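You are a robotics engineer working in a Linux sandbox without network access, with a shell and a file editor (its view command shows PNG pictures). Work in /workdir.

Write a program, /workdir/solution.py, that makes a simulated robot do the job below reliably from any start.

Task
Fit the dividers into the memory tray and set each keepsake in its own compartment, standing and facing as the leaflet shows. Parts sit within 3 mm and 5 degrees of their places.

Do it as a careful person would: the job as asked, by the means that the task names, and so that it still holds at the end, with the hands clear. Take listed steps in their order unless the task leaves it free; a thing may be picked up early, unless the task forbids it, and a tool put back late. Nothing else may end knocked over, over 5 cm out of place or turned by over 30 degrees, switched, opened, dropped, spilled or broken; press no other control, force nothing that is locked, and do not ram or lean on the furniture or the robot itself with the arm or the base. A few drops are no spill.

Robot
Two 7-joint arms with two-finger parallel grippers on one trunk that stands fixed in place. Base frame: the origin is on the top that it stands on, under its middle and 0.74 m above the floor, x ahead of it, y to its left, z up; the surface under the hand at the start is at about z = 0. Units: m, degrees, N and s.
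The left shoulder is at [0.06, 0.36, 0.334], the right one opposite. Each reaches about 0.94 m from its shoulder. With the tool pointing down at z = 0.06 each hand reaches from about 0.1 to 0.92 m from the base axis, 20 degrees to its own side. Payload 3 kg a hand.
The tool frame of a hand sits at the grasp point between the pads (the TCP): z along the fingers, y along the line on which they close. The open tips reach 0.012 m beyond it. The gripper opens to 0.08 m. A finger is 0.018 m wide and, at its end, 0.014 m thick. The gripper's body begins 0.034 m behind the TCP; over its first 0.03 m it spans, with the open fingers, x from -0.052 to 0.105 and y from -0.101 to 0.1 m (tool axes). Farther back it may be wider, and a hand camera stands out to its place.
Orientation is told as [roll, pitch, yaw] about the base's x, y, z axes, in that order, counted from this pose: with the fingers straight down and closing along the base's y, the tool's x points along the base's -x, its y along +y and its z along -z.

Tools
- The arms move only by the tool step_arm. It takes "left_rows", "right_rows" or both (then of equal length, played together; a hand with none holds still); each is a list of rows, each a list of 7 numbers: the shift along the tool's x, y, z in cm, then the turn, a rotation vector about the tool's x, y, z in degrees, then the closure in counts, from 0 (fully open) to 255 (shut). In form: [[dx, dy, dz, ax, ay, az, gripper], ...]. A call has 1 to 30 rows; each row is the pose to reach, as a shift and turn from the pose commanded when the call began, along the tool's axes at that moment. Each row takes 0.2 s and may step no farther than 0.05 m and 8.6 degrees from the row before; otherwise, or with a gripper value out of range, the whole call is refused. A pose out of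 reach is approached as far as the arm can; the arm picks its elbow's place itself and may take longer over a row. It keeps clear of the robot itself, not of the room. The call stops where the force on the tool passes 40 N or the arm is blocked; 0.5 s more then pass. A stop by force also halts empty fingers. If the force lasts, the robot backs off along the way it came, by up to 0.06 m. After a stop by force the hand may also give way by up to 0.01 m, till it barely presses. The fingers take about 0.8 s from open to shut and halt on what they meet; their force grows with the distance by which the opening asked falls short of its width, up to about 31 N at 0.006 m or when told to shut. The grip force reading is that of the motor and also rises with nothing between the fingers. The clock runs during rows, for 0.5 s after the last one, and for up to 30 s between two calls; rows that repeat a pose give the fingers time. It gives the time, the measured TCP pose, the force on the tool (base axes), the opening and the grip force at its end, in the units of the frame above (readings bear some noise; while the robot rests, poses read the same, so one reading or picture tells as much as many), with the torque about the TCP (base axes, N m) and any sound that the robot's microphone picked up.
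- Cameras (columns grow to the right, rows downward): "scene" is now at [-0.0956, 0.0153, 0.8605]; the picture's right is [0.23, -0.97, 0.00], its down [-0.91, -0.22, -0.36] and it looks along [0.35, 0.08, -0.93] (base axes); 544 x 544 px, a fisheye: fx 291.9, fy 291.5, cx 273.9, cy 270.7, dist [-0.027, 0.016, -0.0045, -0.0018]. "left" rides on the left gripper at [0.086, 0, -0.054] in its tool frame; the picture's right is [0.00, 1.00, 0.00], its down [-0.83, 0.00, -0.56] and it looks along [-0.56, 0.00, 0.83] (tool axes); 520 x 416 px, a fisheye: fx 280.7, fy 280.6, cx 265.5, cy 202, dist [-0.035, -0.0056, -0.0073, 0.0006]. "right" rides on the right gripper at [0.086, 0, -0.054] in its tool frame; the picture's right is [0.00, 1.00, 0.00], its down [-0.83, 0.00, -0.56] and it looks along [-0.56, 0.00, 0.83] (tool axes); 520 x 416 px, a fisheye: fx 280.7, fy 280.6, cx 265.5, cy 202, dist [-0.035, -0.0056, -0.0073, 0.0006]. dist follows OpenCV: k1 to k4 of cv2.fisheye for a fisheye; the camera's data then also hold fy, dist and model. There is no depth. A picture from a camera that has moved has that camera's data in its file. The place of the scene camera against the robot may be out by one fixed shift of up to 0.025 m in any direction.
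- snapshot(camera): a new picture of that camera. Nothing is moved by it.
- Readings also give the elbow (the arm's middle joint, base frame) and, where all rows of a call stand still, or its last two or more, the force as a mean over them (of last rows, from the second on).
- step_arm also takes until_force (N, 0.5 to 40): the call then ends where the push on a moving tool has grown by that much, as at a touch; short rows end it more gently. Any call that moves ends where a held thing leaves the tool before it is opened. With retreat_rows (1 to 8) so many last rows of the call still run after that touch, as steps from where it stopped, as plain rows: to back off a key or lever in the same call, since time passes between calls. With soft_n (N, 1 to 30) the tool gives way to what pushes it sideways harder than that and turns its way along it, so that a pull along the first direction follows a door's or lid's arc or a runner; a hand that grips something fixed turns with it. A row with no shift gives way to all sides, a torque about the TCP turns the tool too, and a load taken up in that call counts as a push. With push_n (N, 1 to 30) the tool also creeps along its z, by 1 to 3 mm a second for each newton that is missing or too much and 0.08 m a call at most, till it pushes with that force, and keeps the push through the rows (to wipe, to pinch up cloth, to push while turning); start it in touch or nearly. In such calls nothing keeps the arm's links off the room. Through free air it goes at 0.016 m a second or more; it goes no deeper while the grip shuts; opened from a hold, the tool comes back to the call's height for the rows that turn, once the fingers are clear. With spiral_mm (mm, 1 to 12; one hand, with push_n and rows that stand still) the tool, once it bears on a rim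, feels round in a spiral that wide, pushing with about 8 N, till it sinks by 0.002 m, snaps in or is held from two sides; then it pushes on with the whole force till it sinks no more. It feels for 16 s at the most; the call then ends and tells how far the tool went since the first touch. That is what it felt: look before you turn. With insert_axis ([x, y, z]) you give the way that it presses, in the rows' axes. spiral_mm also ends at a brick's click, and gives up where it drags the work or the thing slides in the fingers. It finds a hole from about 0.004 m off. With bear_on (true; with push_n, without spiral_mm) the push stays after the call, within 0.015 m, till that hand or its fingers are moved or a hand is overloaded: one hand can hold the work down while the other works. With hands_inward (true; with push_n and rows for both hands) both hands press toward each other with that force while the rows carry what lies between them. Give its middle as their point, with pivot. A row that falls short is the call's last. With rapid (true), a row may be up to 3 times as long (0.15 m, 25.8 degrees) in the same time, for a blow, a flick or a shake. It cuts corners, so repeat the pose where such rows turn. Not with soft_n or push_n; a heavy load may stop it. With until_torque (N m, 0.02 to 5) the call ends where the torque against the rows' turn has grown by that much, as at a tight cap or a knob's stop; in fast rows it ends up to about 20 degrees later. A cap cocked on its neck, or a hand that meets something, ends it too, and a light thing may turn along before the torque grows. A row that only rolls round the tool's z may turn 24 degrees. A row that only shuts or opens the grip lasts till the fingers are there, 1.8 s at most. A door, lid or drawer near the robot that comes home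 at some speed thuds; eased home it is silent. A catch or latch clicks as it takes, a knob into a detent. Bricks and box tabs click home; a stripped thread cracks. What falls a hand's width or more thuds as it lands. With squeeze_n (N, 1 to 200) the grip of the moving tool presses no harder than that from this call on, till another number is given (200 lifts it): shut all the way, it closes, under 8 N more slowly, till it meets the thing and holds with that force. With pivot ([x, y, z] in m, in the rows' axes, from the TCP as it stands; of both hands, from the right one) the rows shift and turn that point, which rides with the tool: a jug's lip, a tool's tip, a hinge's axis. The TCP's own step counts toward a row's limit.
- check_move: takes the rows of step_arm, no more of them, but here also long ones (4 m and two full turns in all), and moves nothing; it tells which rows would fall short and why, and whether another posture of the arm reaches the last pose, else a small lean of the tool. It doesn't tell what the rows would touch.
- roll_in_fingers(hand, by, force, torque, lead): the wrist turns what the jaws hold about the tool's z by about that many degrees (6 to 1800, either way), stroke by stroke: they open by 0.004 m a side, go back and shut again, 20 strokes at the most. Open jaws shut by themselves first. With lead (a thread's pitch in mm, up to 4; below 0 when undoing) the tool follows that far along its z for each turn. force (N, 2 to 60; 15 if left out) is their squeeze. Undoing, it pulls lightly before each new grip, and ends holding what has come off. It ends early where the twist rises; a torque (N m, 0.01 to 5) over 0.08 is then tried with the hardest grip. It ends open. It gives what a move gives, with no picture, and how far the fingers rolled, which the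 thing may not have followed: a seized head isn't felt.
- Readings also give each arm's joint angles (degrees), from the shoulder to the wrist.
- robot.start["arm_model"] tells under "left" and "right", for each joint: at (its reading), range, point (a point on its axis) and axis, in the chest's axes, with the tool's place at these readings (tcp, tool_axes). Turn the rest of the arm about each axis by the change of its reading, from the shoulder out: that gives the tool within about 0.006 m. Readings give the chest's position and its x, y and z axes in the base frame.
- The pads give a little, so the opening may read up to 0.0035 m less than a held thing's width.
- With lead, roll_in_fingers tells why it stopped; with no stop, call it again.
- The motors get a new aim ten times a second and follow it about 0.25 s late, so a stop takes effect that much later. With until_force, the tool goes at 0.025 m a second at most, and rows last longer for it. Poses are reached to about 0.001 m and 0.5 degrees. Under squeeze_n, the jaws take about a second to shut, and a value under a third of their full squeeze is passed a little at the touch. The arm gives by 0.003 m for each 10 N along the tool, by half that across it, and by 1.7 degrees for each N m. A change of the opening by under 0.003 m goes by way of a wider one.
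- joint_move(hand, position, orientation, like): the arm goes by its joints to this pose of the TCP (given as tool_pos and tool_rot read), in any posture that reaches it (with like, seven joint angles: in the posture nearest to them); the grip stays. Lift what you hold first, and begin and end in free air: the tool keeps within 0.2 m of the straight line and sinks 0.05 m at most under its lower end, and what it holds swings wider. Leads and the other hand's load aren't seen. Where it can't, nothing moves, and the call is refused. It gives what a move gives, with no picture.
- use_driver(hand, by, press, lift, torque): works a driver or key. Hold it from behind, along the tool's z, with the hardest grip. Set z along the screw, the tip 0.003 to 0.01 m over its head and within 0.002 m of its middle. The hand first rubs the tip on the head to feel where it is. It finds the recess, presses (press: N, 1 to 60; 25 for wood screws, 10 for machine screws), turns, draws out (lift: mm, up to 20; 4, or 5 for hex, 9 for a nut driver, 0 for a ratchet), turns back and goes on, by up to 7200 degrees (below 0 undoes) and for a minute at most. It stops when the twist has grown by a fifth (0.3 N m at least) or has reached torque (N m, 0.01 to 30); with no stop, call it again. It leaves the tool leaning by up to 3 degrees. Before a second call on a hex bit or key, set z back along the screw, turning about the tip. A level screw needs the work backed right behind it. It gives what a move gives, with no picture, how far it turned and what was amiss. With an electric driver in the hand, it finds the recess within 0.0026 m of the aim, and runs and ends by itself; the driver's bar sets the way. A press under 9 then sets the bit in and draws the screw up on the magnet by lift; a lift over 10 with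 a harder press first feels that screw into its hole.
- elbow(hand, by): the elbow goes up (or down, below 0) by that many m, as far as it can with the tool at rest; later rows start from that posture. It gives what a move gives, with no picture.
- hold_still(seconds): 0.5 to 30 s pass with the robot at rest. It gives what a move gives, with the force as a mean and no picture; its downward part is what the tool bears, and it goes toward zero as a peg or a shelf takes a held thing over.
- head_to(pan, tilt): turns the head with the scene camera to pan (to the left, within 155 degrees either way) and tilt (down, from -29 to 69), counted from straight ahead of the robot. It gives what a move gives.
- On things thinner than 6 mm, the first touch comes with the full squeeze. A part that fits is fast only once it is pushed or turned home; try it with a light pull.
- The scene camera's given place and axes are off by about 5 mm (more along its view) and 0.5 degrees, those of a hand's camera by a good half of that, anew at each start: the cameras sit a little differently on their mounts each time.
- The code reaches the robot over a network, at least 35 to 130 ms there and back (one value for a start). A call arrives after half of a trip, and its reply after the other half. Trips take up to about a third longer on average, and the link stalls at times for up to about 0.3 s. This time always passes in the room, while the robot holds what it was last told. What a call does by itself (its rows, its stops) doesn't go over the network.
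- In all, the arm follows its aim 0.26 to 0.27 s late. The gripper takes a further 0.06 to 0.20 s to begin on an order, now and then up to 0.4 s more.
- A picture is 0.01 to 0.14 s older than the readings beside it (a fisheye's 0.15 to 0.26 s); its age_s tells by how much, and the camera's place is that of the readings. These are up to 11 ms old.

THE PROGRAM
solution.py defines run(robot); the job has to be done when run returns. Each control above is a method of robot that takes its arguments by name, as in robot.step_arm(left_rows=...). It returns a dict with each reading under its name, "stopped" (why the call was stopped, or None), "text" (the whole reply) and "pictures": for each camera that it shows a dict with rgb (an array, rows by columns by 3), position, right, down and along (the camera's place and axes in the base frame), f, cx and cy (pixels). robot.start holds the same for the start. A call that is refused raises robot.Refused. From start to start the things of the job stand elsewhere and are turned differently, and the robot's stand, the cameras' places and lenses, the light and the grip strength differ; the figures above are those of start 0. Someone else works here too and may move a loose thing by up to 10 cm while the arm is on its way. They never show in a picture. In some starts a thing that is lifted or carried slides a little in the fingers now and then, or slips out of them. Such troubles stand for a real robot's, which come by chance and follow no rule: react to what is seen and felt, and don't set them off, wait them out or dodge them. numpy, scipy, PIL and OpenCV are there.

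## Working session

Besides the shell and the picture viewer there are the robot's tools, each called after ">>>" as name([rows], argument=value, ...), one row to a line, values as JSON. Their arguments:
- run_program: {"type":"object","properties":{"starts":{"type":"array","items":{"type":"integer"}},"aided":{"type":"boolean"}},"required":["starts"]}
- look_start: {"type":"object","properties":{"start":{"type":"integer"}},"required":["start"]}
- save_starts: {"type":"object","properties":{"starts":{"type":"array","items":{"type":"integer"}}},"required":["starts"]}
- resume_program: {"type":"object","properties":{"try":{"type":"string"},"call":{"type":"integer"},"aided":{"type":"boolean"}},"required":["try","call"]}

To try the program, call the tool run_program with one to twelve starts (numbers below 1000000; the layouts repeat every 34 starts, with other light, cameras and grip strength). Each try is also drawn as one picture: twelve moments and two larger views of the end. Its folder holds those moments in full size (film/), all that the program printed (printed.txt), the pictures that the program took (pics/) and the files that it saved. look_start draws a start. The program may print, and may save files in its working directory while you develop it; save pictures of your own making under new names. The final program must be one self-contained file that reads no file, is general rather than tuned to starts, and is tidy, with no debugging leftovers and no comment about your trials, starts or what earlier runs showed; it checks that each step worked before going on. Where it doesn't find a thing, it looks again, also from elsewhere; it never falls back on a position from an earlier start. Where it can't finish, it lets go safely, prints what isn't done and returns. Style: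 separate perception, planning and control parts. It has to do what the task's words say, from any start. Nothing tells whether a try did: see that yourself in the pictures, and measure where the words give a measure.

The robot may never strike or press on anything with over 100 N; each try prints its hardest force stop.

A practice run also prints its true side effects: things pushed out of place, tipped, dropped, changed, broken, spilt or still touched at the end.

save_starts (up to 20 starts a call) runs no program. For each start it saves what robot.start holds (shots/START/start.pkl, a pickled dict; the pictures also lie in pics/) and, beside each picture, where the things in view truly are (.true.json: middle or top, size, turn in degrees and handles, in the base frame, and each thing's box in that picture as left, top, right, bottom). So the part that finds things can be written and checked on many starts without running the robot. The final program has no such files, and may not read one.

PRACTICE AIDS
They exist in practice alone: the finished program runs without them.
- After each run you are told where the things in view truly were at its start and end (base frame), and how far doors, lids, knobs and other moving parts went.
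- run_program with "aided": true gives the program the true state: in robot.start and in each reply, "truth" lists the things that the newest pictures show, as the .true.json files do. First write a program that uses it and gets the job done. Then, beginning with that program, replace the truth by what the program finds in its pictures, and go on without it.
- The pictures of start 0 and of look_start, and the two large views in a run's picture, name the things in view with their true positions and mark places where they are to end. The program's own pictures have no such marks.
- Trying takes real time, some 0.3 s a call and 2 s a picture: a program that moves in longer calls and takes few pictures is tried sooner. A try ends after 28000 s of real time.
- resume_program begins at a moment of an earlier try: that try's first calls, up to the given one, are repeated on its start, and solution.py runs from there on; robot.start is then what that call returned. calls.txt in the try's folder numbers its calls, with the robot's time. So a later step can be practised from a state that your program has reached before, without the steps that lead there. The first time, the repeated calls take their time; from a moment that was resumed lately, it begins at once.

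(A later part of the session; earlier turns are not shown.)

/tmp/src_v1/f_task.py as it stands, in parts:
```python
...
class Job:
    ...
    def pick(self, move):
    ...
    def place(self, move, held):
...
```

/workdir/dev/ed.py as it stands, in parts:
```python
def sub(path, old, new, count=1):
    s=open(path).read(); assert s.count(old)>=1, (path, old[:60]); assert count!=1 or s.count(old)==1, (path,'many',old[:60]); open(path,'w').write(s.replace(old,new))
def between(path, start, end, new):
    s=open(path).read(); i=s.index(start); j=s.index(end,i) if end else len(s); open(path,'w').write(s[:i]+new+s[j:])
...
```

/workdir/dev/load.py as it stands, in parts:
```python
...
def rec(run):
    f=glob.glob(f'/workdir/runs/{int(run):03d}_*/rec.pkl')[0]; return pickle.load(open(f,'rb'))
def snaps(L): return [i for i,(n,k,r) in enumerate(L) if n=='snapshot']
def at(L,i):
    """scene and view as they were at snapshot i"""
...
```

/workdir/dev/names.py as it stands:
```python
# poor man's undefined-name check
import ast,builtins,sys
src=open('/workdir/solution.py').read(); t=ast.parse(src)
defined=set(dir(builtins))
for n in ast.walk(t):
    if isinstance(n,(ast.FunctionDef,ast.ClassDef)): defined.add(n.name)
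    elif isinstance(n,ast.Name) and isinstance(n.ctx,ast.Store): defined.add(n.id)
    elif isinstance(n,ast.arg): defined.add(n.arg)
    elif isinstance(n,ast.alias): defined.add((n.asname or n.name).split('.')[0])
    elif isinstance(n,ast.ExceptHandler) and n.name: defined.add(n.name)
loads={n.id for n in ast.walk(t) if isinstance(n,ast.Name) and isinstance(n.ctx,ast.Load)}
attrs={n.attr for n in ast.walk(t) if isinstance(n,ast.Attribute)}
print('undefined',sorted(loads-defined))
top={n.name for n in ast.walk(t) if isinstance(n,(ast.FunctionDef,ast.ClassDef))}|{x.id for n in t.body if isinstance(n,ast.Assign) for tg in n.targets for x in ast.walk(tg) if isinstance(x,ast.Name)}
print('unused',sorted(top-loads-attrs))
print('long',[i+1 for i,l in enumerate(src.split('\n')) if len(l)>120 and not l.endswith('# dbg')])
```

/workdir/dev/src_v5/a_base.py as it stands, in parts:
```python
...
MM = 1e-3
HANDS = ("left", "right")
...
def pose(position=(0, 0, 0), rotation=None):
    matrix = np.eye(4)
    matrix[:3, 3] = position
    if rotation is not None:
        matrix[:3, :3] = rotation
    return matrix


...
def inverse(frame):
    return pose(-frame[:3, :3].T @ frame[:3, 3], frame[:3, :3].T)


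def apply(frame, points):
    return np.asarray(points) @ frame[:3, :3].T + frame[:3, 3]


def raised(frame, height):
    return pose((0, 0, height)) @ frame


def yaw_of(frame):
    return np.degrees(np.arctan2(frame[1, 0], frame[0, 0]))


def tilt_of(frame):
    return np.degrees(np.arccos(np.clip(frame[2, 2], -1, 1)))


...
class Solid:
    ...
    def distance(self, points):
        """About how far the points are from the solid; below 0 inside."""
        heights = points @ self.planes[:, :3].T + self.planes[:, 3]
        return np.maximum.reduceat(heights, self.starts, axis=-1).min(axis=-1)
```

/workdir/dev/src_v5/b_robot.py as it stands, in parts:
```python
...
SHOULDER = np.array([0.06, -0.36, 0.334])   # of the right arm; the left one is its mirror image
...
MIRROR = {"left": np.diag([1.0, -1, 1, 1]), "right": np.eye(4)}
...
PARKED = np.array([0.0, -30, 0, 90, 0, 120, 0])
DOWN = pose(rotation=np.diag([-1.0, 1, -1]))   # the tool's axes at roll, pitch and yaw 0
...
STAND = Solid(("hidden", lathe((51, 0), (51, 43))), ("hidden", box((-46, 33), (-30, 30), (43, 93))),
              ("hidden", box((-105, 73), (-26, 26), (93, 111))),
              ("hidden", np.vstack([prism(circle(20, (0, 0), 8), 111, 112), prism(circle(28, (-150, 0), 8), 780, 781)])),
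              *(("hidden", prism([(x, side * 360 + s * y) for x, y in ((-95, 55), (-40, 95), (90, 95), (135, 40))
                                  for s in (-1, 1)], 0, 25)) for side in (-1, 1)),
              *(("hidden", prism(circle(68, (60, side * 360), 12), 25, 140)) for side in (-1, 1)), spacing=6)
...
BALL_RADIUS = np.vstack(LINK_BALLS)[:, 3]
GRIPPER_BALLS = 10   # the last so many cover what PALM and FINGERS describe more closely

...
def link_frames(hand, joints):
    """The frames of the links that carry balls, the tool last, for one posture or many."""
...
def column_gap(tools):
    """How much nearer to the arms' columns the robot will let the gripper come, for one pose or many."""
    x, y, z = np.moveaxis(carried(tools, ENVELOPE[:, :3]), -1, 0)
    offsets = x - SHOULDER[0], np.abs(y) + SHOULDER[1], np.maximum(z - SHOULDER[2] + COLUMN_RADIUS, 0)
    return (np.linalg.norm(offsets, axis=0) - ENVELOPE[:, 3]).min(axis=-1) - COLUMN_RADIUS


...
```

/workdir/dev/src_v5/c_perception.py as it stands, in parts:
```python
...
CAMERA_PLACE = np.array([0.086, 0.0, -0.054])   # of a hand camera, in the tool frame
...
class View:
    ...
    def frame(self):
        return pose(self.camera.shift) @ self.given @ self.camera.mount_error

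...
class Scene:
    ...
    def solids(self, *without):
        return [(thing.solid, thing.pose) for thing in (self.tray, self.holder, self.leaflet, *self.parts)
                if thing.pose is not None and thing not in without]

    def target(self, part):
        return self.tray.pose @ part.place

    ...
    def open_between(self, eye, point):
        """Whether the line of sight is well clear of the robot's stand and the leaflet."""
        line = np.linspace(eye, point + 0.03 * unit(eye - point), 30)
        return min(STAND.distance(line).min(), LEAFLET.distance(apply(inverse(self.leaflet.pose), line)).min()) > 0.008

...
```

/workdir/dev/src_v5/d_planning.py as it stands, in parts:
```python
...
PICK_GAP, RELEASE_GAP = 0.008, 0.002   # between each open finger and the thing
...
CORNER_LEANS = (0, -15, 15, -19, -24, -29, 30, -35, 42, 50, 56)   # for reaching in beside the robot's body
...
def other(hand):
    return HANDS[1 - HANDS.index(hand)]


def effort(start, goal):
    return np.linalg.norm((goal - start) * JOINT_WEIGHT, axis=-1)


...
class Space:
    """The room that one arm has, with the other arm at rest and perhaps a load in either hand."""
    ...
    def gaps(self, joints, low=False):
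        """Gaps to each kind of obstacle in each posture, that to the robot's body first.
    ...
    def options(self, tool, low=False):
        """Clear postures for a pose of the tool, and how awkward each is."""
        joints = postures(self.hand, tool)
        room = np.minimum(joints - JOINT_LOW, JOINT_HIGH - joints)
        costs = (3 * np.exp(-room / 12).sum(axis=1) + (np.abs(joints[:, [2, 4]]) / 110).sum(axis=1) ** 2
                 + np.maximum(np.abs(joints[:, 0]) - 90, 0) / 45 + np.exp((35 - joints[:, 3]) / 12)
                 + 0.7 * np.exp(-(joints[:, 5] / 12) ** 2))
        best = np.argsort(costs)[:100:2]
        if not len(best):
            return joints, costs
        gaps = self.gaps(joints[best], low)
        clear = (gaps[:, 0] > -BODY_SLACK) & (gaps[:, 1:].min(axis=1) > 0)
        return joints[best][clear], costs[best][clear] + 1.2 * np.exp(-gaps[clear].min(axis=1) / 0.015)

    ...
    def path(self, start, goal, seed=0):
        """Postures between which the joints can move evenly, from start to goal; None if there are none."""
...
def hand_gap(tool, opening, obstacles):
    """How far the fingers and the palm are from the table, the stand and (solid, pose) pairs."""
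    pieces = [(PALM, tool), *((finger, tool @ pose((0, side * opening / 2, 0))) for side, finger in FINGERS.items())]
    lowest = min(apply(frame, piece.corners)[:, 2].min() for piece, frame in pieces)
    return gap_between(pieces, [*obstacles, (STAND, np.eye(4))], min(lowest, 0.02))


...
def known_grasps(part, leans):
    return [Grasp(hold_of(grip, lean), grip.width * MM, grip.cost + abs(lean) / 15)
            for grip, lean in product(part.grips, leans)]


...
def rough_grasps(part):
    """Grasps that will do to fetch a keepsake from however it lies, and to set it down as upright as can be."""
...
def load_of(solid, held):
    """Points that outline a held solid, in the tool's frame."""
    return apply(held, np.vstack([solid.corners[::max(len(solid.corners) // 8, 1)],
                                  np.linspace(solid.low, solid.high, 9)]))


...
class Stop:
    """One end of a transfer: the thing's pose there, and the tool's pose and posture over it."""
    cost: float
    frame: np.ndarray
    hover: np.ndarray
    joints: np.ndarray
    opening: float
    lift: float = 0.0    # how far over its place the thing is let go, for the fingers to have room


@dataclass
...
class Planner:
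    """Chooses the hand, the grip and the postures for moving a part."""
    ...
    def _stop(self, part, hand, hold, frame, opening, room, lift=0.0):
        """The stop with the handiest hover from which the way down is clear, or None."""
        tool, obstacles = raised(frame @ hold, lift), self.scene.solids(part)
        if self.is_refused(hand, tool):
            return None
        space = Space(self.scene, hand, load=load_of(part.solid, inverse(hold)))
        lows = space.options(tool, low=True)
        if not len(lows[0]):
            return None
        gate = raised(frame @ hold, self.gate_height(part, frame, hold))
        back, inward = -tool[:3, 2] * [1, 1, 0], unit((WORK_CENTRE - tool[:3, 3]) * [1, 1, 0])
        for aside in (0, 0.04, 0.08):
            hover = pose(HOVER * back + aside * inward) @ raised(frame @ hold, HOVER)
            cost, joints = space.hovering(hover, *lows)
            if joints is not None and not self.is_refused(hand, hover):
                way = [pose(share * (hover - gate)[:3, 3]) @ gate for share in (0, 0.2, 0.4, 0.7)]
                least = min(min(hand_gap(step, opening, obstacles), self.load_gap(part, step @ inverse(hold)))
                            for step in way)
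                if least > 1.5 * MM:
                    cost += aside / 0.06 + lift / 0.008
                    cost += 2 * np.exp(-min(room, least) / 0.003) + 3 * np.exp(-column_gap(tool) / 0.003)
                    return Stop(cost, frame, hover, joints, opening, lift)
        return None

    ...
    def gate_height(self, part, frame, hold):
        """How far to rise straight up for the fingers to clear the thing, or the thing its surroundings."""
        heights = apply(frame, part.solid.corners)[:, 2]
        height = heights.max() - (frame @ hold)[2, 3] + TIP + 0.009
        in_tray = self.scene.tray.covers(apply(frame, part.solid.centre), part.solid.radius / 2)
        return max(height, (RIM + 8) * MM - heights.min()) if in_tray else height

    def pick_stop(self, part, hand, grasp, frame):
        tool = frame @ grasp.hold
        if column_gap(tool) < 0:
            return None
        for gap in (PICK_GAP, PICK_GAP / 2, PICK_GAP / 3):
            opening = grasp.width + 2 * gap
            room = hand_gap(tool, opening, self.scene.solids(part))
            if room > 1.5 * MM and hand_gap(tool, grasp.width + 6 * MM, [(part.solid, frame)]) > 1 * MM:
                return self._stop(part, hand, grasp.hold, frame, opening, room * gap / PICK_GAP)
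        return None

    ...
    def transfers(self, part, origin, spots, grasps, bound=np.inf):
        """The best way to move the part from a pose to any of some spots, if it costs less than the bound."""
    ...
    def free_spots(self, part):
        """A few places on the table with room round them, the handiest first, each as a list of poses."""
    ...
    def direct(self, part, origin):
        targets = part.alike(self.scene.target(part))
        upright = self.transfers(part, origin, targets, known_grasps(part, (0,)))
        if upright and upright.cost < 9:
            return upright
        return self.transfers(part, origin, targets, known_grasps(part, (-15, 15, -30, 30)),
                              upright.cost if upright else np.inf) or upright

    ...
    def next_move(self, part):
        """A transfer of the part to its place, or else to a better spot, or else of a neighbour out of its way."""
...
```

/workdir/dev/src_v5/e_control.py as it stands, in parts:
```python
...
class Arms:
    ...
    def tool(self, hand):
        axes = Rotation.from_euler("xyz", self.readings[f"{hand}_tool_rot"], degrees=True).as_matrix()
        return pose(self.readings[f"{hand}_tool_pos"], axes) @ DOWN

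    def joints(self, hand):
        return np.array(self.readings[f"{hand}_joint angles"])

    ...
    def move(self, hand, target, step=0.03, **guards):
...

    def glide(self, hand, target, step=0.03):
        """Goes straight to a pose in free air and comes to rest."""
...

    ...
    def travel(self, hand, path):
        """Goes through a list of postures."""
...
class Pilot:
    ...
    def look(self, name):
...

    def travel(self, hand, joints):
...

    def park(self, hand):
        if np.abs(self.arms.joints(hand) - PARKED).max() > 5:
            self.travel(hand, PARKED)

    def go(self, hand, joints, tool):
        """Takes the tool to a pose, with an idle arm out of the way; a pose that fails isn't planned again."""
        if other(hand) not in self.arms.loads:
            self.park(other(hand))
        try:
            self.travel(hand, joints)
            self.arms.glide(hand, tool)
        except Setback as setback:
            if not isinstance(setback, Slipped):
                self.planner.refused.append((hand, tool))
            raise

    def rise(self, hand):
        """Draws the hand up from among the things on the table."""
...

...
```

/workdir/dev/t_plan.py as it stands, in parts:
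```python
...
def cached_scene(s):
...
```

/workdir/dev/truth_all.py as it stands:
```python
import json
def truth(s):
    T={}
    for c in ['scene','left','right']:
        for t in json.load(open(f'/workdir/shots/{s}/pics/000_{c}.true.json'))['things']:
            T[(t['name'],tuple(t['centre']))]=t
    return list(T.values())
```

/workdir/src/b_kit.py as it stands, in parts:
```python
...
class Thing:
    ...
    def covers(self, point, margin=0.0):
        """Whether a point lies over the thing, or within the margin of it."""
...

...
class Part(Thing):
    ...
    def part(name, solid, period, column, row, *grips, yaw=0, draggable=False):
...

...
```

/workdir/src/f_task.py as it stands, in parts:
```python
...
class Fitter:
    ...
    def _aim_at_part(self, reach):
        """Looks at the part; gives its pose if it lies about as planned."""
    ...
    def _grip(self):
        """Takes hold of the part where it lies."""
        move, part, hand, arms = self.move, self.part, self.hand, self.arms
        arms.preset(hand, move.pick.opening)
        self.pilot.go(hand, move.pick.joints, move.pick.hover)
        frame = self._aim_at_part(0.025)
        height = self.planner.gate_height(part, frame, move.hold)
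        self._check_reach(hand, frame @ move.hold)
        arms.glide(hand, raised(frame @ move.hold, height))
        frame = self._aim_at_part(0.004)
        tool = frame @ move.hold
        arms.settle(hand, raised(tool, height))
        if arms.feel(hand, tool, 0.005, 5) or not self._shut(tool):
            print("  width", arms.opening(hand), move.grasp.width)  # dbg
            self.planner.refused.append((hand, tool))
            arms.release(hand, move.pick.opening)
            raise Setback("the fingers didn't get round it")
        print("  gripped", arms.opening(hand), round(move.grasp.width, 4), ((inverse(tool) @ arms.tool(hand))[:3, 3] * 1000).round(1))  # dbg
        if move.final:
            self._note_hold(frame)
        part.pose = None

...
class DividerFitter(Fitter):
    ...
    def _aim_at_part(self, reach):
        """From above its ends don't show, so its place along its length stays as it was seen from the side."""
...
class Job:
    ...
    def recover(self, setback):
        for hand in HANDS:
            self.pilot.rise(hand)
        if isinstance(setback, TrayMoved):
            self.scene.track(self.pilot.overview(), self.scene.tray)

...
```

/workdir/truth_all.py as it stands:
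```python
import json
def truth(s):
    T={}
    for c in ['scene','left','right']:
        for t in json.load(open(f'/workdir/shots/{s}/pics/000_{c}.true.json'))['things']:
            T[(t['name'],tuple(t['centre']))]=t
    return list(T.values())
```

```bash
cd /workdir && export OMP_NUM_THREADS=1 OPENBLAS_NUM_THREADS=1 && cat > dev/t_p8.py <<'E'
exec(open('/workdir/dev/t_plan.py').read().split("if __name__")[0])
sc=cached_scene(8); pl=Planner(sc)
for p in sc.parts:
    if p.name=='sunset photo': break
    p.pose=sc.target(p); p.fitted=True
for kind,G in (('known',known_grasps(p,CORNER_LEANS+(-8,8,22))),('rough',rough_grasps(p))):
  n=0
  for g in sorted(G,key=lambda g:g.cost):
    for h in HANDS:
        st=pl.pick_stop(p,h,g,p.pose)
        if st:
            sp=Space(sc,h); tool=p.pose@g.hold
            lows=sp.options(tool,low=True)[0]
            w=link_frames(h,st.joints)[4][:3,3]
            if w[0]<-0.06 and h=='left': continue
            n+=1
            if n>25: break
            a=sp.path(PARKED,st.joints)
            print(kind,h,round(g.cost,1),round(st.cost,1),'yaw',round(yaw_of(tool@DOWN)),'lean',round(np.degrees(np.arcsin(-tool[2,0]))),st.joints.round(),a and len(a),'body',sp.gaps(st.joints[None])[0,0].round(3),sp.gaps(lows,True)[:,0].max().round(3),'col',column_gap(tool).round(3),w.round(2))
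E
python dev/t_p8.py
```

```text
known right 1.0 7.6 yaw 23 lean 15 [132.   9.   4. 159. 140. -23. -29.] None body 0.034 0.021 col 0.02 [-0.15 -0.16  0.27]
known left 1.0 5.3 yaw 113 lean 8 [  30.   35.   58.  131.  -40.   45. -129.] 2 body -0.013 0.008 col 0.008 [ 0.1  -0.08  0.31]
known right 1.0 8.9 yaw 113 lean 8 [  -1.   -5.   72.  168. -126.  -13.   85.] 1 body -0.013 0.021 col 0.008 [ 0.14 -0.13  0.3 ]
known left 1.0 5.7 yaw -67 lean -8 [ 33.  40.  60. 127. -44.  48.  57.] 2 body -0.023 0.008 col 0.059 [ 0.07 -0.1   0.31]
known right 1.0 8.5 yaw -67 lean -8 [  29.   -5.   54.  168. -134.  -11.  -75.] 2 body -0.021 0.021 col 0.059 [ 0.09 -0.12  0.3 ]
known right 1.3 9.2 yaw 23 lean 19 [  21.  -38.   95.  159. -134.  -26. -129.] None body 0.03 0.016 col 0.019 [-0.06 -0.09  0.31]
known right 1.5 8.8 yaw -157 lean -22 [  25.  -43.   96.  159. -132.  -28.   53.] None body 0.034 0.013 col 0.019 [-0.08 -0.09  0.31]
known left 1.5 7.9 yaw 113 lean 15 [  64.   21.   21.  129.   -4.   45. -159.] 1 body -0.022 -0.013 col 0.002 [ 0.11 -0.09  0.32]
known right 1.5 14.7 yaw 113 lean 15 [ 145.  -10.  -51.  170.  129.   -4. -149.] 1 body -0.021 0.011 col 0.002 [ 0.04 -0.13  0.31]
known left 1.5 6.2 yaw -67 lean -15 [ 59.  22.  26. 129.  -7.  45.  23.] 1 body -0.022 -0.013 col 0.049 [ 0.11 -0.09  0.31]
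known right 1.5 12.7 yaw -67 lean -15 [145. -10. -51. 170. 129.  -4.  31.] 1 body -0.021 0.009 col 0.049 [ 0.04 -0.13  0.31]
known right 1.6 8.7 yaw 23 lean 24 [  25.  -43.   98.  157. -137.  -28. -119.] None body 0.038 0.01 col 0.019 [-0.1 -0.1  0.3]
known right 1.9 9.3 yaw 23 lean 29 [  27.  -44.  105.  153. -148.  -29. -101.] None body 0.046 0.005 col 0.02 [-0.14 -0.11  0.28]
known right 2.0 9.6 yaw -157 lean -30 [  27.  -44.  106.  152. -150.  -29.   83.] None body 0.048 0.004 col 0.02 [-0.15 -0.11  0.28]
known right 2.3 10.0 yaw 23 lean 35 [  26.  -52.  103.  155. -142.  -29. -109.] None body 0.04 -0.002 col 0.019 [-0.12 -0.1   0.28]
known right 2.8 11.3 yaw -157 lean -42 [  26.  -61.  103.  155. -138.  -29.   67.] None body 0.037 -0.008 col 0.019 [-0.11 -0.1   0.27]
known right 3.3 7.1 yaw -157 lean -50 [ 51.  50.  84. 164. -77. 100.   5.] None body -0.011 -0.015 col 0.019 [-0.15 -0.19  0.29]
rough right 0.9 9.2 yaw -67 lean 0 [ 116.   11.  -37.  152. -160.  -20.  -53.] 2 body 0.07 0.056 col 0.064 [ 0.13 -0.04  0.3 ]
rough left 1.3 8.4 yaw 113 lean 15 [  64.   22.   21.  129.   -4.   45. -159.] 1 body -0.022 -0.011 col 0.002 [ 0.11 -0.09  0.31]
rough right 1.3 15.3 yaw 113 lean 15 [ -31.   11.   82.  169. -131.   -3.   69.] 1 body -0.023 0.013 col 0.002 [ 0.2  -0.17  0.28]
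rough left 1.3 6.5 yaw -67 lean -15 [ 86.  20.  -0. 129.   7.  45.  13.] 1 body -0.022 -0.011 col 0.049 [ 0.1  -0.09  0.31]
rough right 1.3 13.4 yaw -67 lean -15 [ -30.   11.   82.  169. -132.   -3. -109.] 1 body -0.023 0.01 col 0.049 [ 0.2  -0.17  0.28]
rough right 1.3 9.9 yaw -157 lean -15 [ 122.   10.   14.  160.  135.  -23. -203.] None body 0.034 0.019 col 0.02 [-0.15 -0.16  0.27]
rough right 1.3 8.3 yaw 23 lean 15 [135.  10.   0. 159. 140. -22. -29.] None body 0.034 0.019 col 0.02 [-0.15 -0.16  0.27]
rough left 1.4 8.2 yaw 113 lean 15 [  64.   22.   21.  129.   -4.   45. -159.] 1 body -0.022 -0.012 col 0.002 [ 0.11 -0.09  0.31]
rough right 1.4 15.1 yaw 113 lean 15 [ -32.   11.   83.  169. -131.   -3.   69.] 1 body -0.023 0.012 col 0.002 [ 0.2  -0.17  0.28]
rough right 1.4 9.7 yaw -157 lean -15 [ 121.   10.   15.  160.  135.  -23. -203.] None body 0.034 0.02 col 0.02 [-0.15 -0.16  0.27]
rough left 1.4 6.4 yaw -67 lean -15 [ 86.  20.  -0. 129.   7.  45.  13.] 1 body -0.022 -0.012 col 0.049 [ 0.1  -0.09  0.31]
rough right 1.4 13.3 yaw -67 lean -15 [ -31.   11.   83.  169. -132.   -4. -109.] 1 body -0.023 0.01 col 0.049 [ 0.2  -0.17  0.28]
rough right 1.4 8.0 yaw 23 lean 15 [134.  10.   1. 159. 140. -22. -29.] None body 0.034 0.02 col 0.02 [-0.15 -0.16  0.27]
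rough right 1.4 9.0 yaw -67 lean 0 [ 123.   10.  -45.  153. -160.  -21.  -53.] 2 body 0.063 0.059 col 0.064 [ 0.13 -0.04  0.3 ]
rough right 1.7 9.8 yaw 23 lean 19 [  20.  -36.   97.  159. -136.  -25. -127.] None body 0.031 0.015 col 0.019 [-0.06 -0.09  0.3 ]
rough right 1.7 9.7 yaw 23 lean 19 [  21.  -37.   96.  159. -134.  -26. -129.] None body 0.03 0.015 col 0.019 [-0.06 -0.09  0.31]
rough right 1.8 9.3 yaw 113 lean -15 [-18.  39.  92. 165. -63.  55.  21.] 2 body -0.01 -0.002 col 0.033 [ 0.11 -0.1   0.31]
rough right 1.8 10.0 yaw -157 lean -15 [ 120.   10.   15.  160.  134.  -23. -203.] None body 0.034 0.022 col 0.02 [-0.14 -0.16  0.27]
rough left 1.8 6.1 yaw 113 lean 15 [  39.   28.   45.  130.  -21.   47. -147.] 1 body -0.018 -0.006 col 0.008 [ 0.12 -0.09  0.31]
rough right 1.8 12.7 yaw 113 lean 15 [ 134.   -7.  -30.  170.  141.   -2. -151.] 2 body -0.022 0.018 col 0.008 [ 0.   -0.13  0.31]
rough right 1.8 8.3 yaw 23 lean 15 [137.  10.  -3. 159. 141. -21. -31.] None body 0.034 0.022 col 0.02 [-0.14 -0.15  0.27]
rough left 1.8 6.0 yaw -67 lean -15 [ 39.  28.  45. 130. -21.  47.  33.] 1 body -0.018 -0.006 col 0.056 [ 0.12 -0.09  0.31]
rough right 1.8 10.1 yaw -67 lean -15 [118.  -6.  -5. 170. 153.  -1.  27.] 3 body -0.008 0.018 col 0.056 [-0.03 -0.14  0.31]
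rough left 1.8 7.9 yaw 113 lean 15 [  64.   21.   21.  129.   -4.   45. -159.] 1 body -0.022 -0.013 col 0.002 [ 0.11 -0.09  0.32]
rough right 1.8 14.6 yaw 113 lean 15 [ 145.  -11.  -51.  170.  129.   -4. -149.] 1 body -0.021 0.01 col 0.002 [ 0.04 -0.13  0.31]
```

```bash
cd /workdir && export OMP_NUM_THREADS=1 OPENBLAS_NUM_THREADS=1 && cat > dev/t_gap.py <<'E'
exec(open('/workdir/dev/t_plan.py').read().split("if __name__")[0])
for s in map(int,sys.argv[1:]):
    sc=cached_scene(s); pl=Planner(sc)
    for p in sc.parts:
        if p.pose is None: print(s,'?',p.name); continue
        for k in range(4):
            m=pl.next_move(p)
            if m is None: print(s,'NONE',p.name); break
            tool=m.pick.frame@m.hold
            sp=Space(sc,m.hand,*([resting(m.hand,tool)] if 'resting' in globals() else []))
            lows=sp.options(tool,low=True)[0]; low=lows[np.abs(lows-m.pick.joints).max(1).argmin()]
            g=sp.gaps(m.pick.joints[None])[0,0],sp.gaps(low[None],True)[0,0],column_gap(tool)
            gate=raised(tool,pl.gate_height(m.part,m.pick.frame,m.hold))
            see=[STAND.distance(np.linspace(apply(t,CAMERA_PLACE),m.part.centre,30)).min() for t in (m.pick.hover,gate)]
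            if min(g)<0.01 or min(see)<0.02 or not m.final:
                print(s,m.part.name,m.part.pose[:2,3].round(3),m.hand,m.final,round(m.cost,1),'yaw',round(yaw_of(tool@DOWN)),'lean',round(np.degrees(np.arcsin(-tool[2,0]))),m.pick.joints.round(),np.round(g,3),'see',np.round(see,3),flush=True)
            m.part.pose=m.place.frame
            if m.final: break
        p.pose=sc.target(p); p.fitted=True
E
(python dev/t_gap.py $(seq 0 16) > /tmp/g1 &  python dev/t_gap.py $(seq 17 33) > /tmp/g2; wait); cat /tmp/g1 /tmp/g2
```

```text
0 short divider [0.307 0.405] right True 4.2 yaw 119 lean 0 [ 65.  68.  15.  44. -15.  69. -43.] [0.011 0.01  0.053] see [0.172 0.172]
0 heart [ 0.092 -0.005] left False 6.6 yaw -55 lean -42 [ 74.  24.   1. 124.  14.  72.  11.] [0.031 0.074 0.129] see [0.026 0.011]
0 sand bottle [0.102 0.152] right True 2.4 yaw 120 lean 0 [ 65.  20.  19. 134. -14.  28. -25.] [0.003 0.02  0.053] see [0.065 0.065]
1 short divider [0.264 0.493] right True 9.7 yaw 91 lean 15 [ 53.  60.  31.  72. -32.  42.  -3.] [-0.007 -0.012  0.005] see [0.13 0.13]
1 short divider [0.306 0.494] right True 7.8 yaw 91 lean 15 [ 64.  58.  11.  67.  -5.  41. -19.] [0.008 0.004 0.046] see [0.172 0.172]
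1 beach photo [ 0.103 -0.019] left False 4.9 yaw 172 lean 29 [  66.   10.    4.  146.   37.   44. -149.] [0.124 0.121 0.137] see [0.054 0.054]
1 pail [ 0.059 -0.177] left True 7.2 yaw -127 lean 0 [ 78.  18.   8. 134.  -5.  28. -37.] [-0.003 -0.01   0.022] see [0.068 0.078]
2 star [ 0.142 -0.209] left True 7.2 yaw -96 lean 0 [ 77.  23.   1. 127.  -1.  30. -17.] [ 0.012 -0.006  0.014] see [0.075 0.075]
3 short divider [0.242 0.376] right True 8.8 yaw 100 lean 0 [ 50.  48.  30.  89. -28.  51. -11.] [-0.008  0.014  0.001] see [0.107 0.107]
3 short divider [0.283 0.384] right True 4.1 yaw 100 lean 0 [ 55.  62.  31.  63. -30.  63. -15.] [-0.004  0.007  0.018] see [0.148 0.148]
3 beach photo [ 0.267 -0.387] left True 7.9 yaw 110 lean 0 [  48.   72.   53.   58.  -53.   71. -157.] [-0.008 -0.001  0.015] see [0.132 0.132]
4 compass [ 0.088 -0.214] left True 8.2 yaw -126 lean 15 [ 88.  23.  -1. 131.  35.  17. -71.] [0.02  0.023 0.005] see [0.051 0.051]
4 sunset photo [0.146 0.177] right True 5.3 yaw -9 lean 0 [ 90.  23.  -9. 128.   7.  30.  85.] [-0.002  0.017  0.016] see [0.079 0.075]
5 heart [0.174 0.313] right False 10.5 yaw 156 lean 19 [ 40.  47.  38.  99. -12.  40. -79.] [0.014 0.023 0.001] see [0.04 0.04]
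5 sunset photo [ 0.021 -0.101] left True 10.9 yaw -51 lean -30 [ 83.  25.  -1. 121.  17.  62.  19.] [-0.016  0.003  0.058] see [0.05  0.032]
8 sunset photo [ 0.006 -0.136] left True 11.0 yaw -157 lean -30 [ -6. -71. 107. 115.  47.  69. -81.] [0.048 0.004 0.02 ] see [0.084 0.077]
9 short divider [0.311 0.418] right True 6.7 yaw 86 lean 0 [ 72.  54.  -1.  70.   1.  57. -15.] [-0.001  0.012  0.039] see [0.165 0.165]
10 beach photo [ 0.14  -0.203] left True 6.8 yaw -163 lean 0 [ 80.  22.  -1. 128.   1.  30. -85.] [ 0.013 -0.005  0.004] see [0.078 0.078]
10 star [ 0.178 -0.339] left False 7.5 yaw -172 lean 35 [  69.   52.   -0.   76.   38.   66. -123.] [0.037 0.004 0.003] see [0.045 0.045]
10 compass [ 0.223 -0.44 ] left True 9.2 yaw -140 lean 30 [ 54.  63.  27.  67.   7.  45. -79.] [0.025 0.001 0.005] see [0.093 0.093]
11 heart [0.156 0.214] right True 7.4 yaw 119 lean 0 [ 80.  26.  -0. 121.   0.  32. -39.] [-0.017  0.004  0.023] see [0.084 0.084]
11 beach hut [ 0.221 -0.263] left True 3.6 yaw 172 lean 0 [ 45.  38.  33. 105. -28.  45. -95.] [0.009 0.021 0.024] see [0.103 0.103]
11 sunset photo [0.086 0.   ] right False 6.6 yaw 12 lean -42 [ 62.  15.   3. 141.  38.  59.  23.] [0.13  0.122 0.15 ] see [ 0.023 -0.003]
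12 compass [0.19  0.261] right True 6.8 yaw 108 lean 0 [ 67.  34.  12. 108. -11.  39. -23.] [-0.019  0.002  0.006] see [0.08 0.08]
14 short divider [0.293 0.435] right True 6.5 yaw 102 lean 0 [ 72.  58.  -0.  61.   0.  60. -31.] [-0.     0.007  0.04 ] see [0.158 0.158]
14 boat [0.106 0.018] right False 9.7 yaw 87 lean -42 [ 83.  28.  -3. 117.  -3.  77.  -5.] [-0.017  0.034  0.135] see [0.042 0.032]
16 compass [ 0.14  -0.444] right False 12.4 yaw -43 lean -50 [-36.   5.  -8. 160.  -0.  65.  -1.] [0.093 0.079 0.006] see [0.032 0.032]
16 beach hut [ 0.118 -0.184] left True 6.0 yaw -67 lean 0 [ 84.  20.   0. 128.  -0.  32.  17.] [-0.021 -0.009  0.019] see [0.075 0.075]
18 beach photo [ 0.236 -0.382] left True 8.0 yaw -132 lean 15 [ 43.  59.  40.  81. -28.  44. -47.] [0.012 0.013 0.006] see [0.101 0.101]
19 heart [0.127 0.206] right True 7.3 yaw 71 lean 0 [ 78.  23.   1. 128.  -1.  30.   9.] [ 0.007 -0.01   0.003] see [0.066 0.066]
20 short divider [0.328 0.501] right True 8.5 yaw 77 lean 15 [ 62.  61.  16.  64. -17.  43.   3.] [ 0.007 -0.001  0.057] see [0.15  0.155]
20 star [0.113 0.175] right True 6.1 yaw 151 lean 0 [ 85.  21.  -1. 130.   1.  29. -67.] [-0.014  0.006  0.021] see [0.088 0.088]
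21 short divider [0.285 0.381] right True 3.8 yaw 114 lean 0 [ 55.  61.  30.  64. -30.  62. -29.] [-0.001  0.009  0.028] see [0.15 0.15]
22 star [ 0.239 -0.349] left True 7.9 yaw 167 lean 0 [ 37.  69.  59.  77. -60.  68. -91.] [-0.009  0.015  0.021] see [0.103 0.103]
22 beach hut [ 0.22  -0.269] left True 4.7 yaw -175 lean 0 [ 39.  43.  42. 103. -37.  49. -77.] [0.009 0.018 0.025] see [0.098 0.098]
23 short divider [0.258 0.367] right True 6.1 yaw 104 lean 0 [ 53.  46.  24.  90. -22.  50. -19.] [0.004 0.03  0.026] see [0.123 0.123]
23 beach photo [ 0.071 -0.191] left True 11.8 yaw 113 lean -30 [  76.   18.    4.  137. -116.    8.  -53.] [ 0.046 -0.001  0.01 ] see [0.074 0.052]
23 star [ 0.241 -0.299] left True 7.3 yaw -175 lean 0 [ 42.  49.  39.  94. -38.  51. -79.] [0.007 0.03  0.032] see [0.107 0.107]
24 beach photo [ 0.079 -0.172] left True 8.6 yaw -70 lean 0 [ 86.  21.   2. 131.  -1.  28.  19.] [-0.022 -0.001  0.03 ] see [0.061 0.053]
26 short divider [0.232 0.33 ] right True 7.0 yaw 89 lean 15 [ 75.  29.   0. 120.  12.  17. -25.] [0.021 0.037 0.01 ] see [0.096 0.096]
26 short divider [0.274 0.329] right True 3.8 yaw 89 lean 0 [ 49.  50.  30.  85. -28.  53.  -1.] [0.003 0.026 0.011] see [0.137 0.137]
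26 compass [ 0.285 -0.329] left True 5.7 yaw -21 lean 0 [ 54.  51.  24.  81. -23.  53.  63.] [0.006 0.027 0.028] see [0.089 0.07 ]
26 sunset photo [ 0.192 -0.314] left True 10.6 yaw -122 lean 30 [ 47.  38.  30. 115.  27.  14. -79.] [0.013 0.004 0.001] see [0.057 0.057]
27 beach hut [ 0.223 -0.28 ] left True 10.8 yaw -147 lean 0 [ 38.  48.  44.  99. -42.  51. -47.] [0.009 0.024 0.023] see [0.093 0.093]
27 pail [ 0.23  -0.354] left True 7.5 yaw 149 lean 0 [  36.   74.   67.   75.  -67.   73. -107.] [-0.018  0.01   0.013] see [0.095 0.095]
28 short divider [0.295 0.382] right True 3.3 yaw 113 lean 0 [ 54.  62.  31.  61. -30.  64. -29.] [0.007 0.017 0.037] see [0.16 0.16]
28 boat [ 0.101 -0.238] left False 7.6 yaw -105 lean 29 [ 55.  29.  18. 135. -49. -10.  15.] [0.069 0.049 0.004] see [0.027 0.027]
30 short divider [0.288 0.387] right True 3.8 yaw 90 lean 0 [ 55.  63.  32.  61. -31.  64.  -5.] [-0.001  0.008  0.021] see [0.153 0.153]
30 boat [ 0.19  -0.226] left True 4.3 yaw -138 lean 0 [ 78.  28.  -1. 116.   1.  36. -61.] [-0.004  0.011  0.028] see [0.102 0.102]
31 star [ 0.251 -0.387] left True 6.6 yaw -138 lean 15 [ 52.  57.  28.  75. -12.  47. -63.] [0.012 0.004 0.028] see [0.115 0.115]
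31 compass [ 0.22  -0.226] left True 4.8 yaw -135 lean 0 [ 76.  30.  -1. 115.   1.  35. -61.] [0.007 0.037 0.05 ] see [0.125 0.125]
31 pail [ 0.138 -0.204] left True 5.2 yaw -134 lean 0 [ 78.  22.   1. 128.  -0.  31. -55.] [ 0.011 -0.01   0.015] see [0.076 0.076]
32 star [ 0.111 -0.169] left True 5.6 yaw -87 lean 0 [ 85.  21.  -0. 131.   0.  28.  -3.] [-0.01   0.01   0.039] see [0.057 0.057]
32 boat [ 0.251 -0.418] right True 11.5 yaw -91 lean -15 [ -37.   11.   -8.  157. -151.  -26. -161.] [0.039 0.03  0.004] see [0.116 0.116]
33 short divider [0.287 0.368] right True 3.6 yaw 84 lean 0 [ 51.  59.  34.  69. -33.  61.   3.] [0.002 0.022 0.019] see [0.142 0.142]
33 sunset photo [ 0.249 -0.356] left True 7.2 yaw -148 lean 0 [ 40.  68.  55.  73. -56.  67. -49.] [-0.009  0.015  0.031] see [0.114 0.114]
```

```bash
cd /workdir && cat dev/ed.py && grep -n "star" runs/027_start109/notes.txt | cut -c1-170 | tail -12; grep -n "PARKED\|\.park(\|pilot.go(\|self.go(" src/*.py | cut -c1-160
```

```text
def sub(path, old, new, count=1):
    s=open(path).read(); assert s.count(old)>=1, (path, old[:60]); assert count!=1 or s.count(old)==1, (path,'many',old[:60]); open(path,'w').write(s.replace(old,new))
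def between(path, start, end, new):
    s=open(path).read(); i=s.index(start); j=s.index(end,i) if end else len(s); open(path,'w').write(s[:i]+new+s[j:])
A,K,R,P,L,C,T=['/workdir/src/'+n+'.py' for n in ('a_base','b_kit','b_robot','c_perception','d_planning','e_control','f_task')]
326:[803] star right 4.6 True 35 [ 0.  2. 19.] 0 0 0
327:[806]   see star [403.8 -23.4   0. ] 52.85 c3.3 v1.00 e0.92
328:[809]   see star [403.7 -23.3   0. ] 53.03 c3.7 v1.00 e0.78
331:[817] DROP star 0.8
332:[819] star: it slipped out of the fingers
334:[832]   locate star [329.1  74.    8.9] 111 tilt 0 c3.8 v0.93 e0.91 4
343:[861] star: it isn't where it was
344:[862] star: no hand can get at it
382:[965] Not done: beach photo, star, boat, compass, heart, beach hut, sand bottle, sunset photo
src/b_robot.py:12:PARKED = np.array([0.0, -30, 0, 90, 0, 120, 0])
src/d_planning.py:38:    def __init__(self, scene, hand, other_joints=PARKED, load=NO_LOAD, other_load=NO_LOAD):
src/d_planning.py:430:            giving, offered, joints = self.handiest(giver, [station @ hold], PARKED)
src/e_control.py:210:        if np.abs(self.arms.joints(hand) - PARKED).max() > 5:
src/e_control.py:211:            self.travel(hand, PARKED)
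src/e_control.py:216:            self.park(other(hand))
src/e_control.py:235:            self.park(hand)
src/e_control.py:248:                self.go(hand, joints, tool)
src/f_task.py:180:        self.pilot.go(hand, move.pick.joints, move.pick.hover)
src/f_task.py:215:                self.pilot.go(self.hand, self.move.place.joints, self.move.place.hover)
src/f_task.py:456:        self.pilot.go(giver, joints, offered)
src/f_task.py:458:        self.pilot.go(taker, move.pick.joints, move.pick.hover)
src/f_task.py:491:        self.pilot.go(hand, stop.joints, stop.hover)
src/f_task.py:594:                self.pilot.park(hand)
```

```bash
cd /workdir && cp -r src dev/src_v6 && cd dev && python - <<'E'
from ed import *
sub(R,'''PARKED = np.array([0.0, -30, 0, 90, 0, 120, 0])
''','''PARKED = np.array([0.0, -30, 0, 90, 0, 120, 0])
TURNED_IN = np.array([80.0, -50, 0, 90, 0, 140, 0])   # the shoulder's narrow side is then toward the other arm
''')
sub(L,'''def effort(start, goal):''','''def resting(hand, tool):
    """The posture of an idle arm that leaves the most room for the other hand's tool at this pose."""
    x, y, _ = apply(MIRROR[hand], tool[:3, 3]) - SHOULDER
    return TURNED_IN if np.hypot(x, y) < 0.27 and y > x else PARKED


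def effort(start, goal):''')
sub(L,'''        space = Space(self.scene, hand, load=load_of(part.solid, inverse(hold)))
''','''        idle = resting(other(hand), tool)
        space = Space(self.scene, hand, idle, load_of(part.solid, inverse(hold)))
''')
sub(L,"return Stop(cost, frame, hover, joints, opening, lift)","return Stop(cost, frame, hover, joints, opening, lift, idle)")
sub(L,'''    lift: float = 0.0    # how far over its place the thing is let go, for the fingers to have room
''','''    lift: float = 0.0         # how far over its place the thing is let go, for the fingers to have room
    idle: np.ndarray = None   # the other arm's posture meanwhile
''')
sub(L,'''                 + 0.7 * np.exp(-(joints[:, 5] / 12) ** 2))
''','''                 + 0.7 * np.exp(-(joints[:, 5] / 12) ** 2)
                 + np.maximum(-link_frames(self.hand, joints)[WRIST_LINK, :, 0, 3] - 0.02, 0) / 0.01)
''')
sub(R,"GRIPPER_BALLS = 10 ","WRIST_LINK = 4\nGRIPPER_BALLS = 10 ")
sub(L,'''        tool = frame @ grasp.hold
        if column_gap(tool) < 0:
            return None
        for gap in (PICK_GAP, PICK_GAP / 2, PICK_GAP / 3):
            opening = grasp.width + 2 * gap
            room = hand_gap(tool, opening, self.scene.solids(part))
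''','''        tool, obstacles = frame @ grasp.hold, self.scene.solids(part)
        if column_gap(tool) < 0 or hand_gap(tool, grasp.width, obstacles) < 0.5 * MM:
            return None
        for gap in (PICK_GAP, PICK_GAP / 2, PICK_GAP / 3):
            opening = grasp.width + 2 * gap
            room = hand_gap(tool, opening, obstacles)
''')
E
cd .. && export OMP_NUM_THREADS=1 OPENBLAS_NUM_THREADS=1 && sed -i 's/resting(m.hand,tool)/resting(other(m.hand),tool)/' dev/t_gap.py && (python dev/t_gap.py $(seq 0 16) > /tmp/g1 &  python dev/t_gap.py $(seq 17 33) > /tmp/g2; wait); cat /tmp/g1 /tmp/g2 | grep -v "short div"
```

```text
0 heart [ 0.092 -0.005] left False 6.6 yaw -55 lean -42 [ 74.  24.   1. 124.  14.  72.  11.] [0.031 0.074 0.129] see [0.026 0.011]
1 beach photo [ 0.103 -0.019] left False 4.9 yaw 172 lean 29 [  66.   10.    4.  146.   37.   44. -149.] [0.124 0.121 0.137] see [0.054 0.054]
2 star [ 0.142 -0.209] left True 6.0 yaw -132 lean 0 [ 80.  26.   2. 122.  -2.  32. -49.] [0.008 0.021 0.013] see [0.075 0.075]
3 beach photo [ 0.267 -0.387] left True 7.9 yaw 110 lean 0 [  48.   72.   53.   58.  -53.   71. -157.] [-0.008 -0.001  0.015] see [0.132 0.132]
3 beach hut [ 0.076 -0.195] left True 2.7 yaw -100 lean 0 [ 87.  21.   1. 126.  -1.  33. -11.] [0.015 0.017 0.007] see [0.07 0.07]
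4 compass [ 0.088 -0.214] left True 8.2 yaw -126 lean 15 [ 88.  23.  -1. 131.  35.  17. -71.] [0.053 0.037 0.005] see [0.051 0.051]
5 heart [0.174 0.313] right False 10.5 yaw 156 lean 19 [ 40.  47.  38.  99. -12.  40. -79.] [0.014 0.023 0.001] see [0.04 0.04]
5 sunset photo [ 0.021 -0.101] left True 9.2 yaw -51 lean -30 [ 83.  26.   3. 119.  18.  61.  23.] [-0.008  0.014  0.058] see [0.05  0.032]
8 sunset photo [ 0.006 -0.136] left True 8.1 yaw -67 lean -15 [ 58.  29.  35. 123. -13.  48.  35.] [-0.014  0.016  0.049] see [0.06  0.042]
10 beach photo [ 0.14  -0.203] left True 5.8 yaw -73 lean 0 [ 82.  25.   0. 123.  -0.  32.   9.] [0.01  0.013 0.007] see [0.078 0.078]
10 star [ 0.178 -0.339] left False 7.5 yaw -172 lean 35 [  69.   52.   -0.   76.   38.   66. -123.] [0.037 0.004 0.003] see [0.045 0.045]
10 compass [ 0.223 -0.44 ] left True 9.2 yaw -140 lean 30 [ 54.  63.  27.  67.   7.  45. -79.] [0.025 0.001 0.005] see [0.093 0.093]
11 heart [0.156 0.214] right True 5.3 yaw 168 lean 0 [ 80.  26.   1. 121.  -1.  32. -87.] [0.01  0.013 0.006] see [0.084 0.084]
11 beach hut [ 0.221 -0.263] left True 3.6 yaw 172 lean 0 [ 45.  38.  33. 105. -28.  45. -95.] [0.009 0.021 0.024] see [0.103 0.103]
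11 sunset photo [0.086 0.   ] right False 6.6 yaw 12 lean -42 [ 62.  15.   3. 141.  38.  59.  23.] [0.13  0.122 0.15 ] see [ 0.023 -0.003]
12 compass [0.19  0.261] right True 6.8 yaw 108 lean 0 [ 67.  34.  12. 108. -11.  39. -23.] [-0.019  0.002  0.006] see [0.08 0.08]
14 boat [0.106 0.018] right False 9.7 yaw 87 lean -42 [ 83.  28.  -3. 117.  -3.  77.  -5.] [-0.017  0.034  0.135] see [0.042 0.032]
16 compass [ 0.14  -0.444] right False 12.4 yaw -43 lean -50 [-36.   5.  -8. 160.  -0.  65.  -1.] [0.093 0.079 0.006] see [0.032 0.032]
18 beach photo [ 0.236 -0.382] left True 8.0 yaw -132 lean 15 [ 43.  59.  40.  81. -28.  44. -47.] [0.012 0.013 0.006] see [0.101 0.101]
19 heart [0.127 0.206] right True 5.4 yaw 153 lean 0 [ 81.  26.   2. 122.  -1.  32. -69.] [0.004 0.008 0.005] see [0.066 0.066]
22 star [ 0.239 -0.349] left True 7.9 yaw 167 lean 0 [ 37.  69.  59.  77. -60.  68. -91.] [-0.009  0.015  0.021] see [0.103 0.103]
22 beach hut [ 0.22  -0.269] left True 4.7 yaw -175 lean 0 [ 39.  43.  42. 103. -37.  49. -77.] [0.009 0.018 0.025] see [0.098 0.098]
23 star [ 0.241 -0.299] left True 7.3 yaw -175 lean 0 [ 42.  49.  39.  94. -38.  51. -79.] [0.007 0.03  0.032] see [0.107 0.107]
26 compass [ 0.285 -0.329] left True 5.7 yaw -21 lean 0 [ 54.  51.  24.  81. -23.  53.  63.] [0.006 0.027 0.028] see [0.089 0.07 ]
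26 sunset photo [ 0.192 -0.314] left True 10.6 yaw -122 lean 30 [ 47.  38.  30. 115.  27.  14. -79.] [0.013 0.004 0.001] see [0.057 0.057]
27 beach hut [ 0.223 -0.28 ] left True 10.8 yaw -147 lean 0 [ 38.  48.  44.  99. -42.  51. -47.] [0.009 0.024 0.023] see [0.093 0.093]
27 pail [ 0.23  -0.354] left True 7.5 yaw 149 lean 0 [  36.   74.   67.   75.  -67.   73. -107.] [-0.018  0.01   0.013] see [0.095 0.095]
28 boat [ 0.101 -0.238] left False 7.6 yaw -105 lean 29 [ 55.  29.  18. 135. -49. -10.  15.] [0.086 0.049 0.004] see [0.027 0.027]
30 boat [ 0.19  -0.226] left True 3.8 yaw -138 lean 0 [ 78.  28.  -1. 116.   1.  36. -61.] [0.006 0.021 0.028] see [0.102 0.102]
31 star [ 0.251 -0.387] left True 6.6 yaw -138 lean 15 [ 52.  57.  28.  75. -12.  47. -63.] [0.012 0.004 0.028] see [0.115 0.115]
31 compass [ 0.22  -0.226] left True 4.8 yaw -135 lean 0 [ 76.  30.  -1. 115.   1.  35. -61.] [0.007 0.037 0.05 ] see [0.125 0.125]
32 boat [ 0.251 -0.418] right True 11.5 yaw -91 lean -15 [ -37.   11.   -8.  157. -151.  -26. -161.] [0.039 0.03  0.004] see [0.116 0.116]
33 sunset photo [ 0.249 -0.356] left True 7.2 yaw -148 lean 0 [ 40.  68.  55.  73. -56.  67. -49.] [-0.009  0.015  0.031] see [0.114 0.114]
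```

```bash
cd /workdir/dev && python - <<'E'
from ed import *
between(C,"    def park(self, hand):","        try:\n            self.travel(hand, joints)\n            self.arms.glide(hand, tool)",'''    def _is_at(self, hand, joints):
        return np.abs(self.arms.joints(hand) - joints).max() < 5

    def park(self, hand, joints=PARKED):
        if not self._is_at(hand, joints):
            self.travel(hand, joints)

    def lower_first(self):
        return sorted(HANDS, key=lambda hand: self.arms.tool(hand)[2, 3])

    def _make_room(self, hand, joints, idle):
        """Takes the other arm out of the way of a posture, unless it rests out of the way already."""
        if idle is PARKED and self._is_at(other(hand), TURNED_IN):
            if Space(self.scene, hand, TURNED_IN).gaps(joints[None])[0, 0] > 0.03:
                return
            self.park(hand)
        self.park(other(hand), idle)

    def hover(self, hand, stop):
        self.go(hand, stop.joints, stop.hover, stop.idle)

    def go(self, hand, joints, tool, idle=PARKED):
        """Takes the tool to a pose, with an idle arm out of the way; a pose that fails isn't planned again."""
        if other(hand) not in self.arms.loads:
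            self._make_room(hand, joints, idle)
''')
sub(C,'''        for hand in HANDS:
            self.park(hand)
        return self.look("scene")''','''        for hand in self.lower_first():
            self.park(hand)
        return self.look("scene")''')
sub(T,"self.pilot.go(hand, move.pick.joints, move.pick.hover)","self.pilot.hover(hand, move.pick)")
sub(T,"self.pilot.go(self.hand, self.move.place.joints, self.move.place.hover)","self.pilot.hover(self.hand, self.move.place)")
sub(T,"self.pilot.go(taker, move.pick.joints, move.pick.hover)","self.pilot.hover(taker, move.pick)")
sub(T,"self.pilot.go(hand, stop.joints, stop.hover)","self.pilot.hover(hand, stop)")
sub(T,'''        for hand in HANDS:
            try:
                self.pilot.rise(hand)''','''        for hand in self.pilot.lower_first():
            try:
                self.pilot.rise(hand)''')
sub(T,'''        frame = self._aim_at_part(0.004)
        tool = frame @ move.hold
''','''        if self.scene.open_between(apply(arms.tool(hand), CAMERA_PLACE), part.centre):
            frame = self._aim_at_part(0.004)
        tool = frame @ move.hold
''')
E
cd .. && export OMP_NUM_THREADS=1 OPENBLAS_NUM_THREADS=1 && python dev/names.py | tail -20; sed -n 330,345p runs/027_start109/notes.txt | cut -c1-150; cat > /tmp/f.py <<'E'
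exec(open('/workdir/dev/load.py').read())
L=pickle.load(open('/workdir/runs/027_start109/rec.pkl','rb'))
i=[k for k in snaps(L) if k>833][0]
sc,v=at(L,i); pl=Planner(sc)
p=[q for q in sc.parts if q.name=='star'][0]
print(apply(inverse(sc.tray.pose),p.centre), yaw_of(inverse(sc.tray.pose)@p.pose))
for kind,G in (('known',known_grasps(p,(0,15,-15))),('rough',rough_grasps(p))):
    r=[(round(min(hand_gap(p.pose@g.hold,g.width+0.0053,sc.solids(p)),1)*1000,1),round(hand_gap(p.pose@g.hold,g.width+0.006,[(p.solid,p.pose)])*1000,1),round(g.cost,1),round(g.width*1000)) for g in G]
    print(kind,len(G),sorted(r,reverse=True)[:8])
E
python /tmp/f.py
```

```text
undefined []
unused ['__getattr__', '__gt__', '__init__']
long [306, 307, 422, 859, 934, 1431, 1467, 1470, 2055, 2420, 2474, 2606, 2625]
[814]   ref [-0.  -0.8 -0. ] -0.1
[817] DROP star 0.8
[819] star: it slipped out of the fingers
[822]   suspects [(336, 77, 3.3)]
[832]   locate star [329.1  74.    8.9] 111 tilt 0 c3.8 v0.93 e0.91 4
[832] heart right 2.7 False 33 [ 3.  4. 19.] 0 0 0
[835]   see heart [262.1  13.9   0. ] 35.89 c2.8 v1.00 e0.88
[838]   see heart [262.   14.1   0. ] 36.11 c4.0 v1.00 e0.82
[842]   gripped 0.0328 0.033 [ 0.9  0.  -0.7]
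[849]    stop: stopped in row 10 (right hand): the force on the tool changed by as much as was asked; the commanded pose now 
[851]    stop: stopped in row 3 (right hand): the force on the tool changed by as much as was asked; the commanded pose now l
[855] sand bottle left 2.0 False 25 [ 0.  0. 21.] 0 0 0
[861]   see sand bottle [213.3 -18.3   0. ] 31.59 c-3.1 v1.00 e0.25
[861] star: it isn't where it was
[862] star: no hand can get at it
[863] lighthouse right 4.4 True 22 [ 0.  0. 28.] 0 0 0
[-0.0127  0.1222  0.0089] -68.0271638684788
known 6 [(np.float64(-2.9), np.float64(1.8), 1.0, 35), (np.float64(-2.9), np.float64(1.5), 1.0, 35), (np.float64(-3.4), np.float64(2.1), 0.0, 35), (np.float64(-3.4), np.float64(2.1), 0.0, 35), (np.float64(-6.4), np.float64(1.8), 1.0, 35), (np.float64(-6.4), np.float64(1.5), 1.0, 35)]
rough 644 [(np.float64(8.5), np.float64(2.0), np.float64(5.5), 24), (np.float64(7.6), np.float64(1.8), np.float64(6.6), 24), (np.float64(6.9), np.float64(2.0), np.float64(5.4), 24), (np.float64(5.8), np.float64(2.4), np.float64(4.3), 23), (np.float64(5.7), np.float64(2.4), np.float64(3.9), 23), (np.float64(5.7), np.float64(2.4), np.float64(3.6), 23), (np.float64(5.6), np.float64(2.5), np.float64(4.9), 23), (np.float64(5.4), np.float64(2.1), np.float64(5.9), 24)]
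```

```bash
cd /workdir && export OMP_NUM_THREADS=1 OPENBLAS_NUM_THREADS=1 && cat > /tmp/f.py <<'E'
exec(open('/workdir/dev/load.py').read())
L=pickle.load(open('/workdir/runs/027_start109/rec.pkl','rb'))
i=[k for k in snaps(L) if k>833][0]
sc,v=at(L,i); pl=Planner(sc)
p=[q for q in sc.parts if q.name=='star'][0]
G=rough_grasps(p)
for spots in pl.free_spots(p):
    m=pl.transfers(p,p.pose,spots,G)
    print(len(spots), m and (m.cost,m.grasp.width,m.place.frame[:3,3],tilt_of(m.place.frame)))
    if m:
        print(' direct',pl.direct(p,m.place.frame) is not None)
for q in sc.parts:
    if q.pose is not None and sc.tray.covers(q.centre): print(q.name,(apply(inverse(sc.tray.pose),q.centre)*1000).round(),round(tilt_of(q.pose)))
E
python /tmp/f.py
```

```text
8 None
8 None
8 None
8 None
long divider [ 0. 31. 22.] 0
long divider [  0. -31.  22.] 0
short divider [-62.   0.  22.] 0
short divider [ 0.  0. 22.] 0
short divider [62. -0. 22.] 0
pail [ 31. -62.  24.] 0
```

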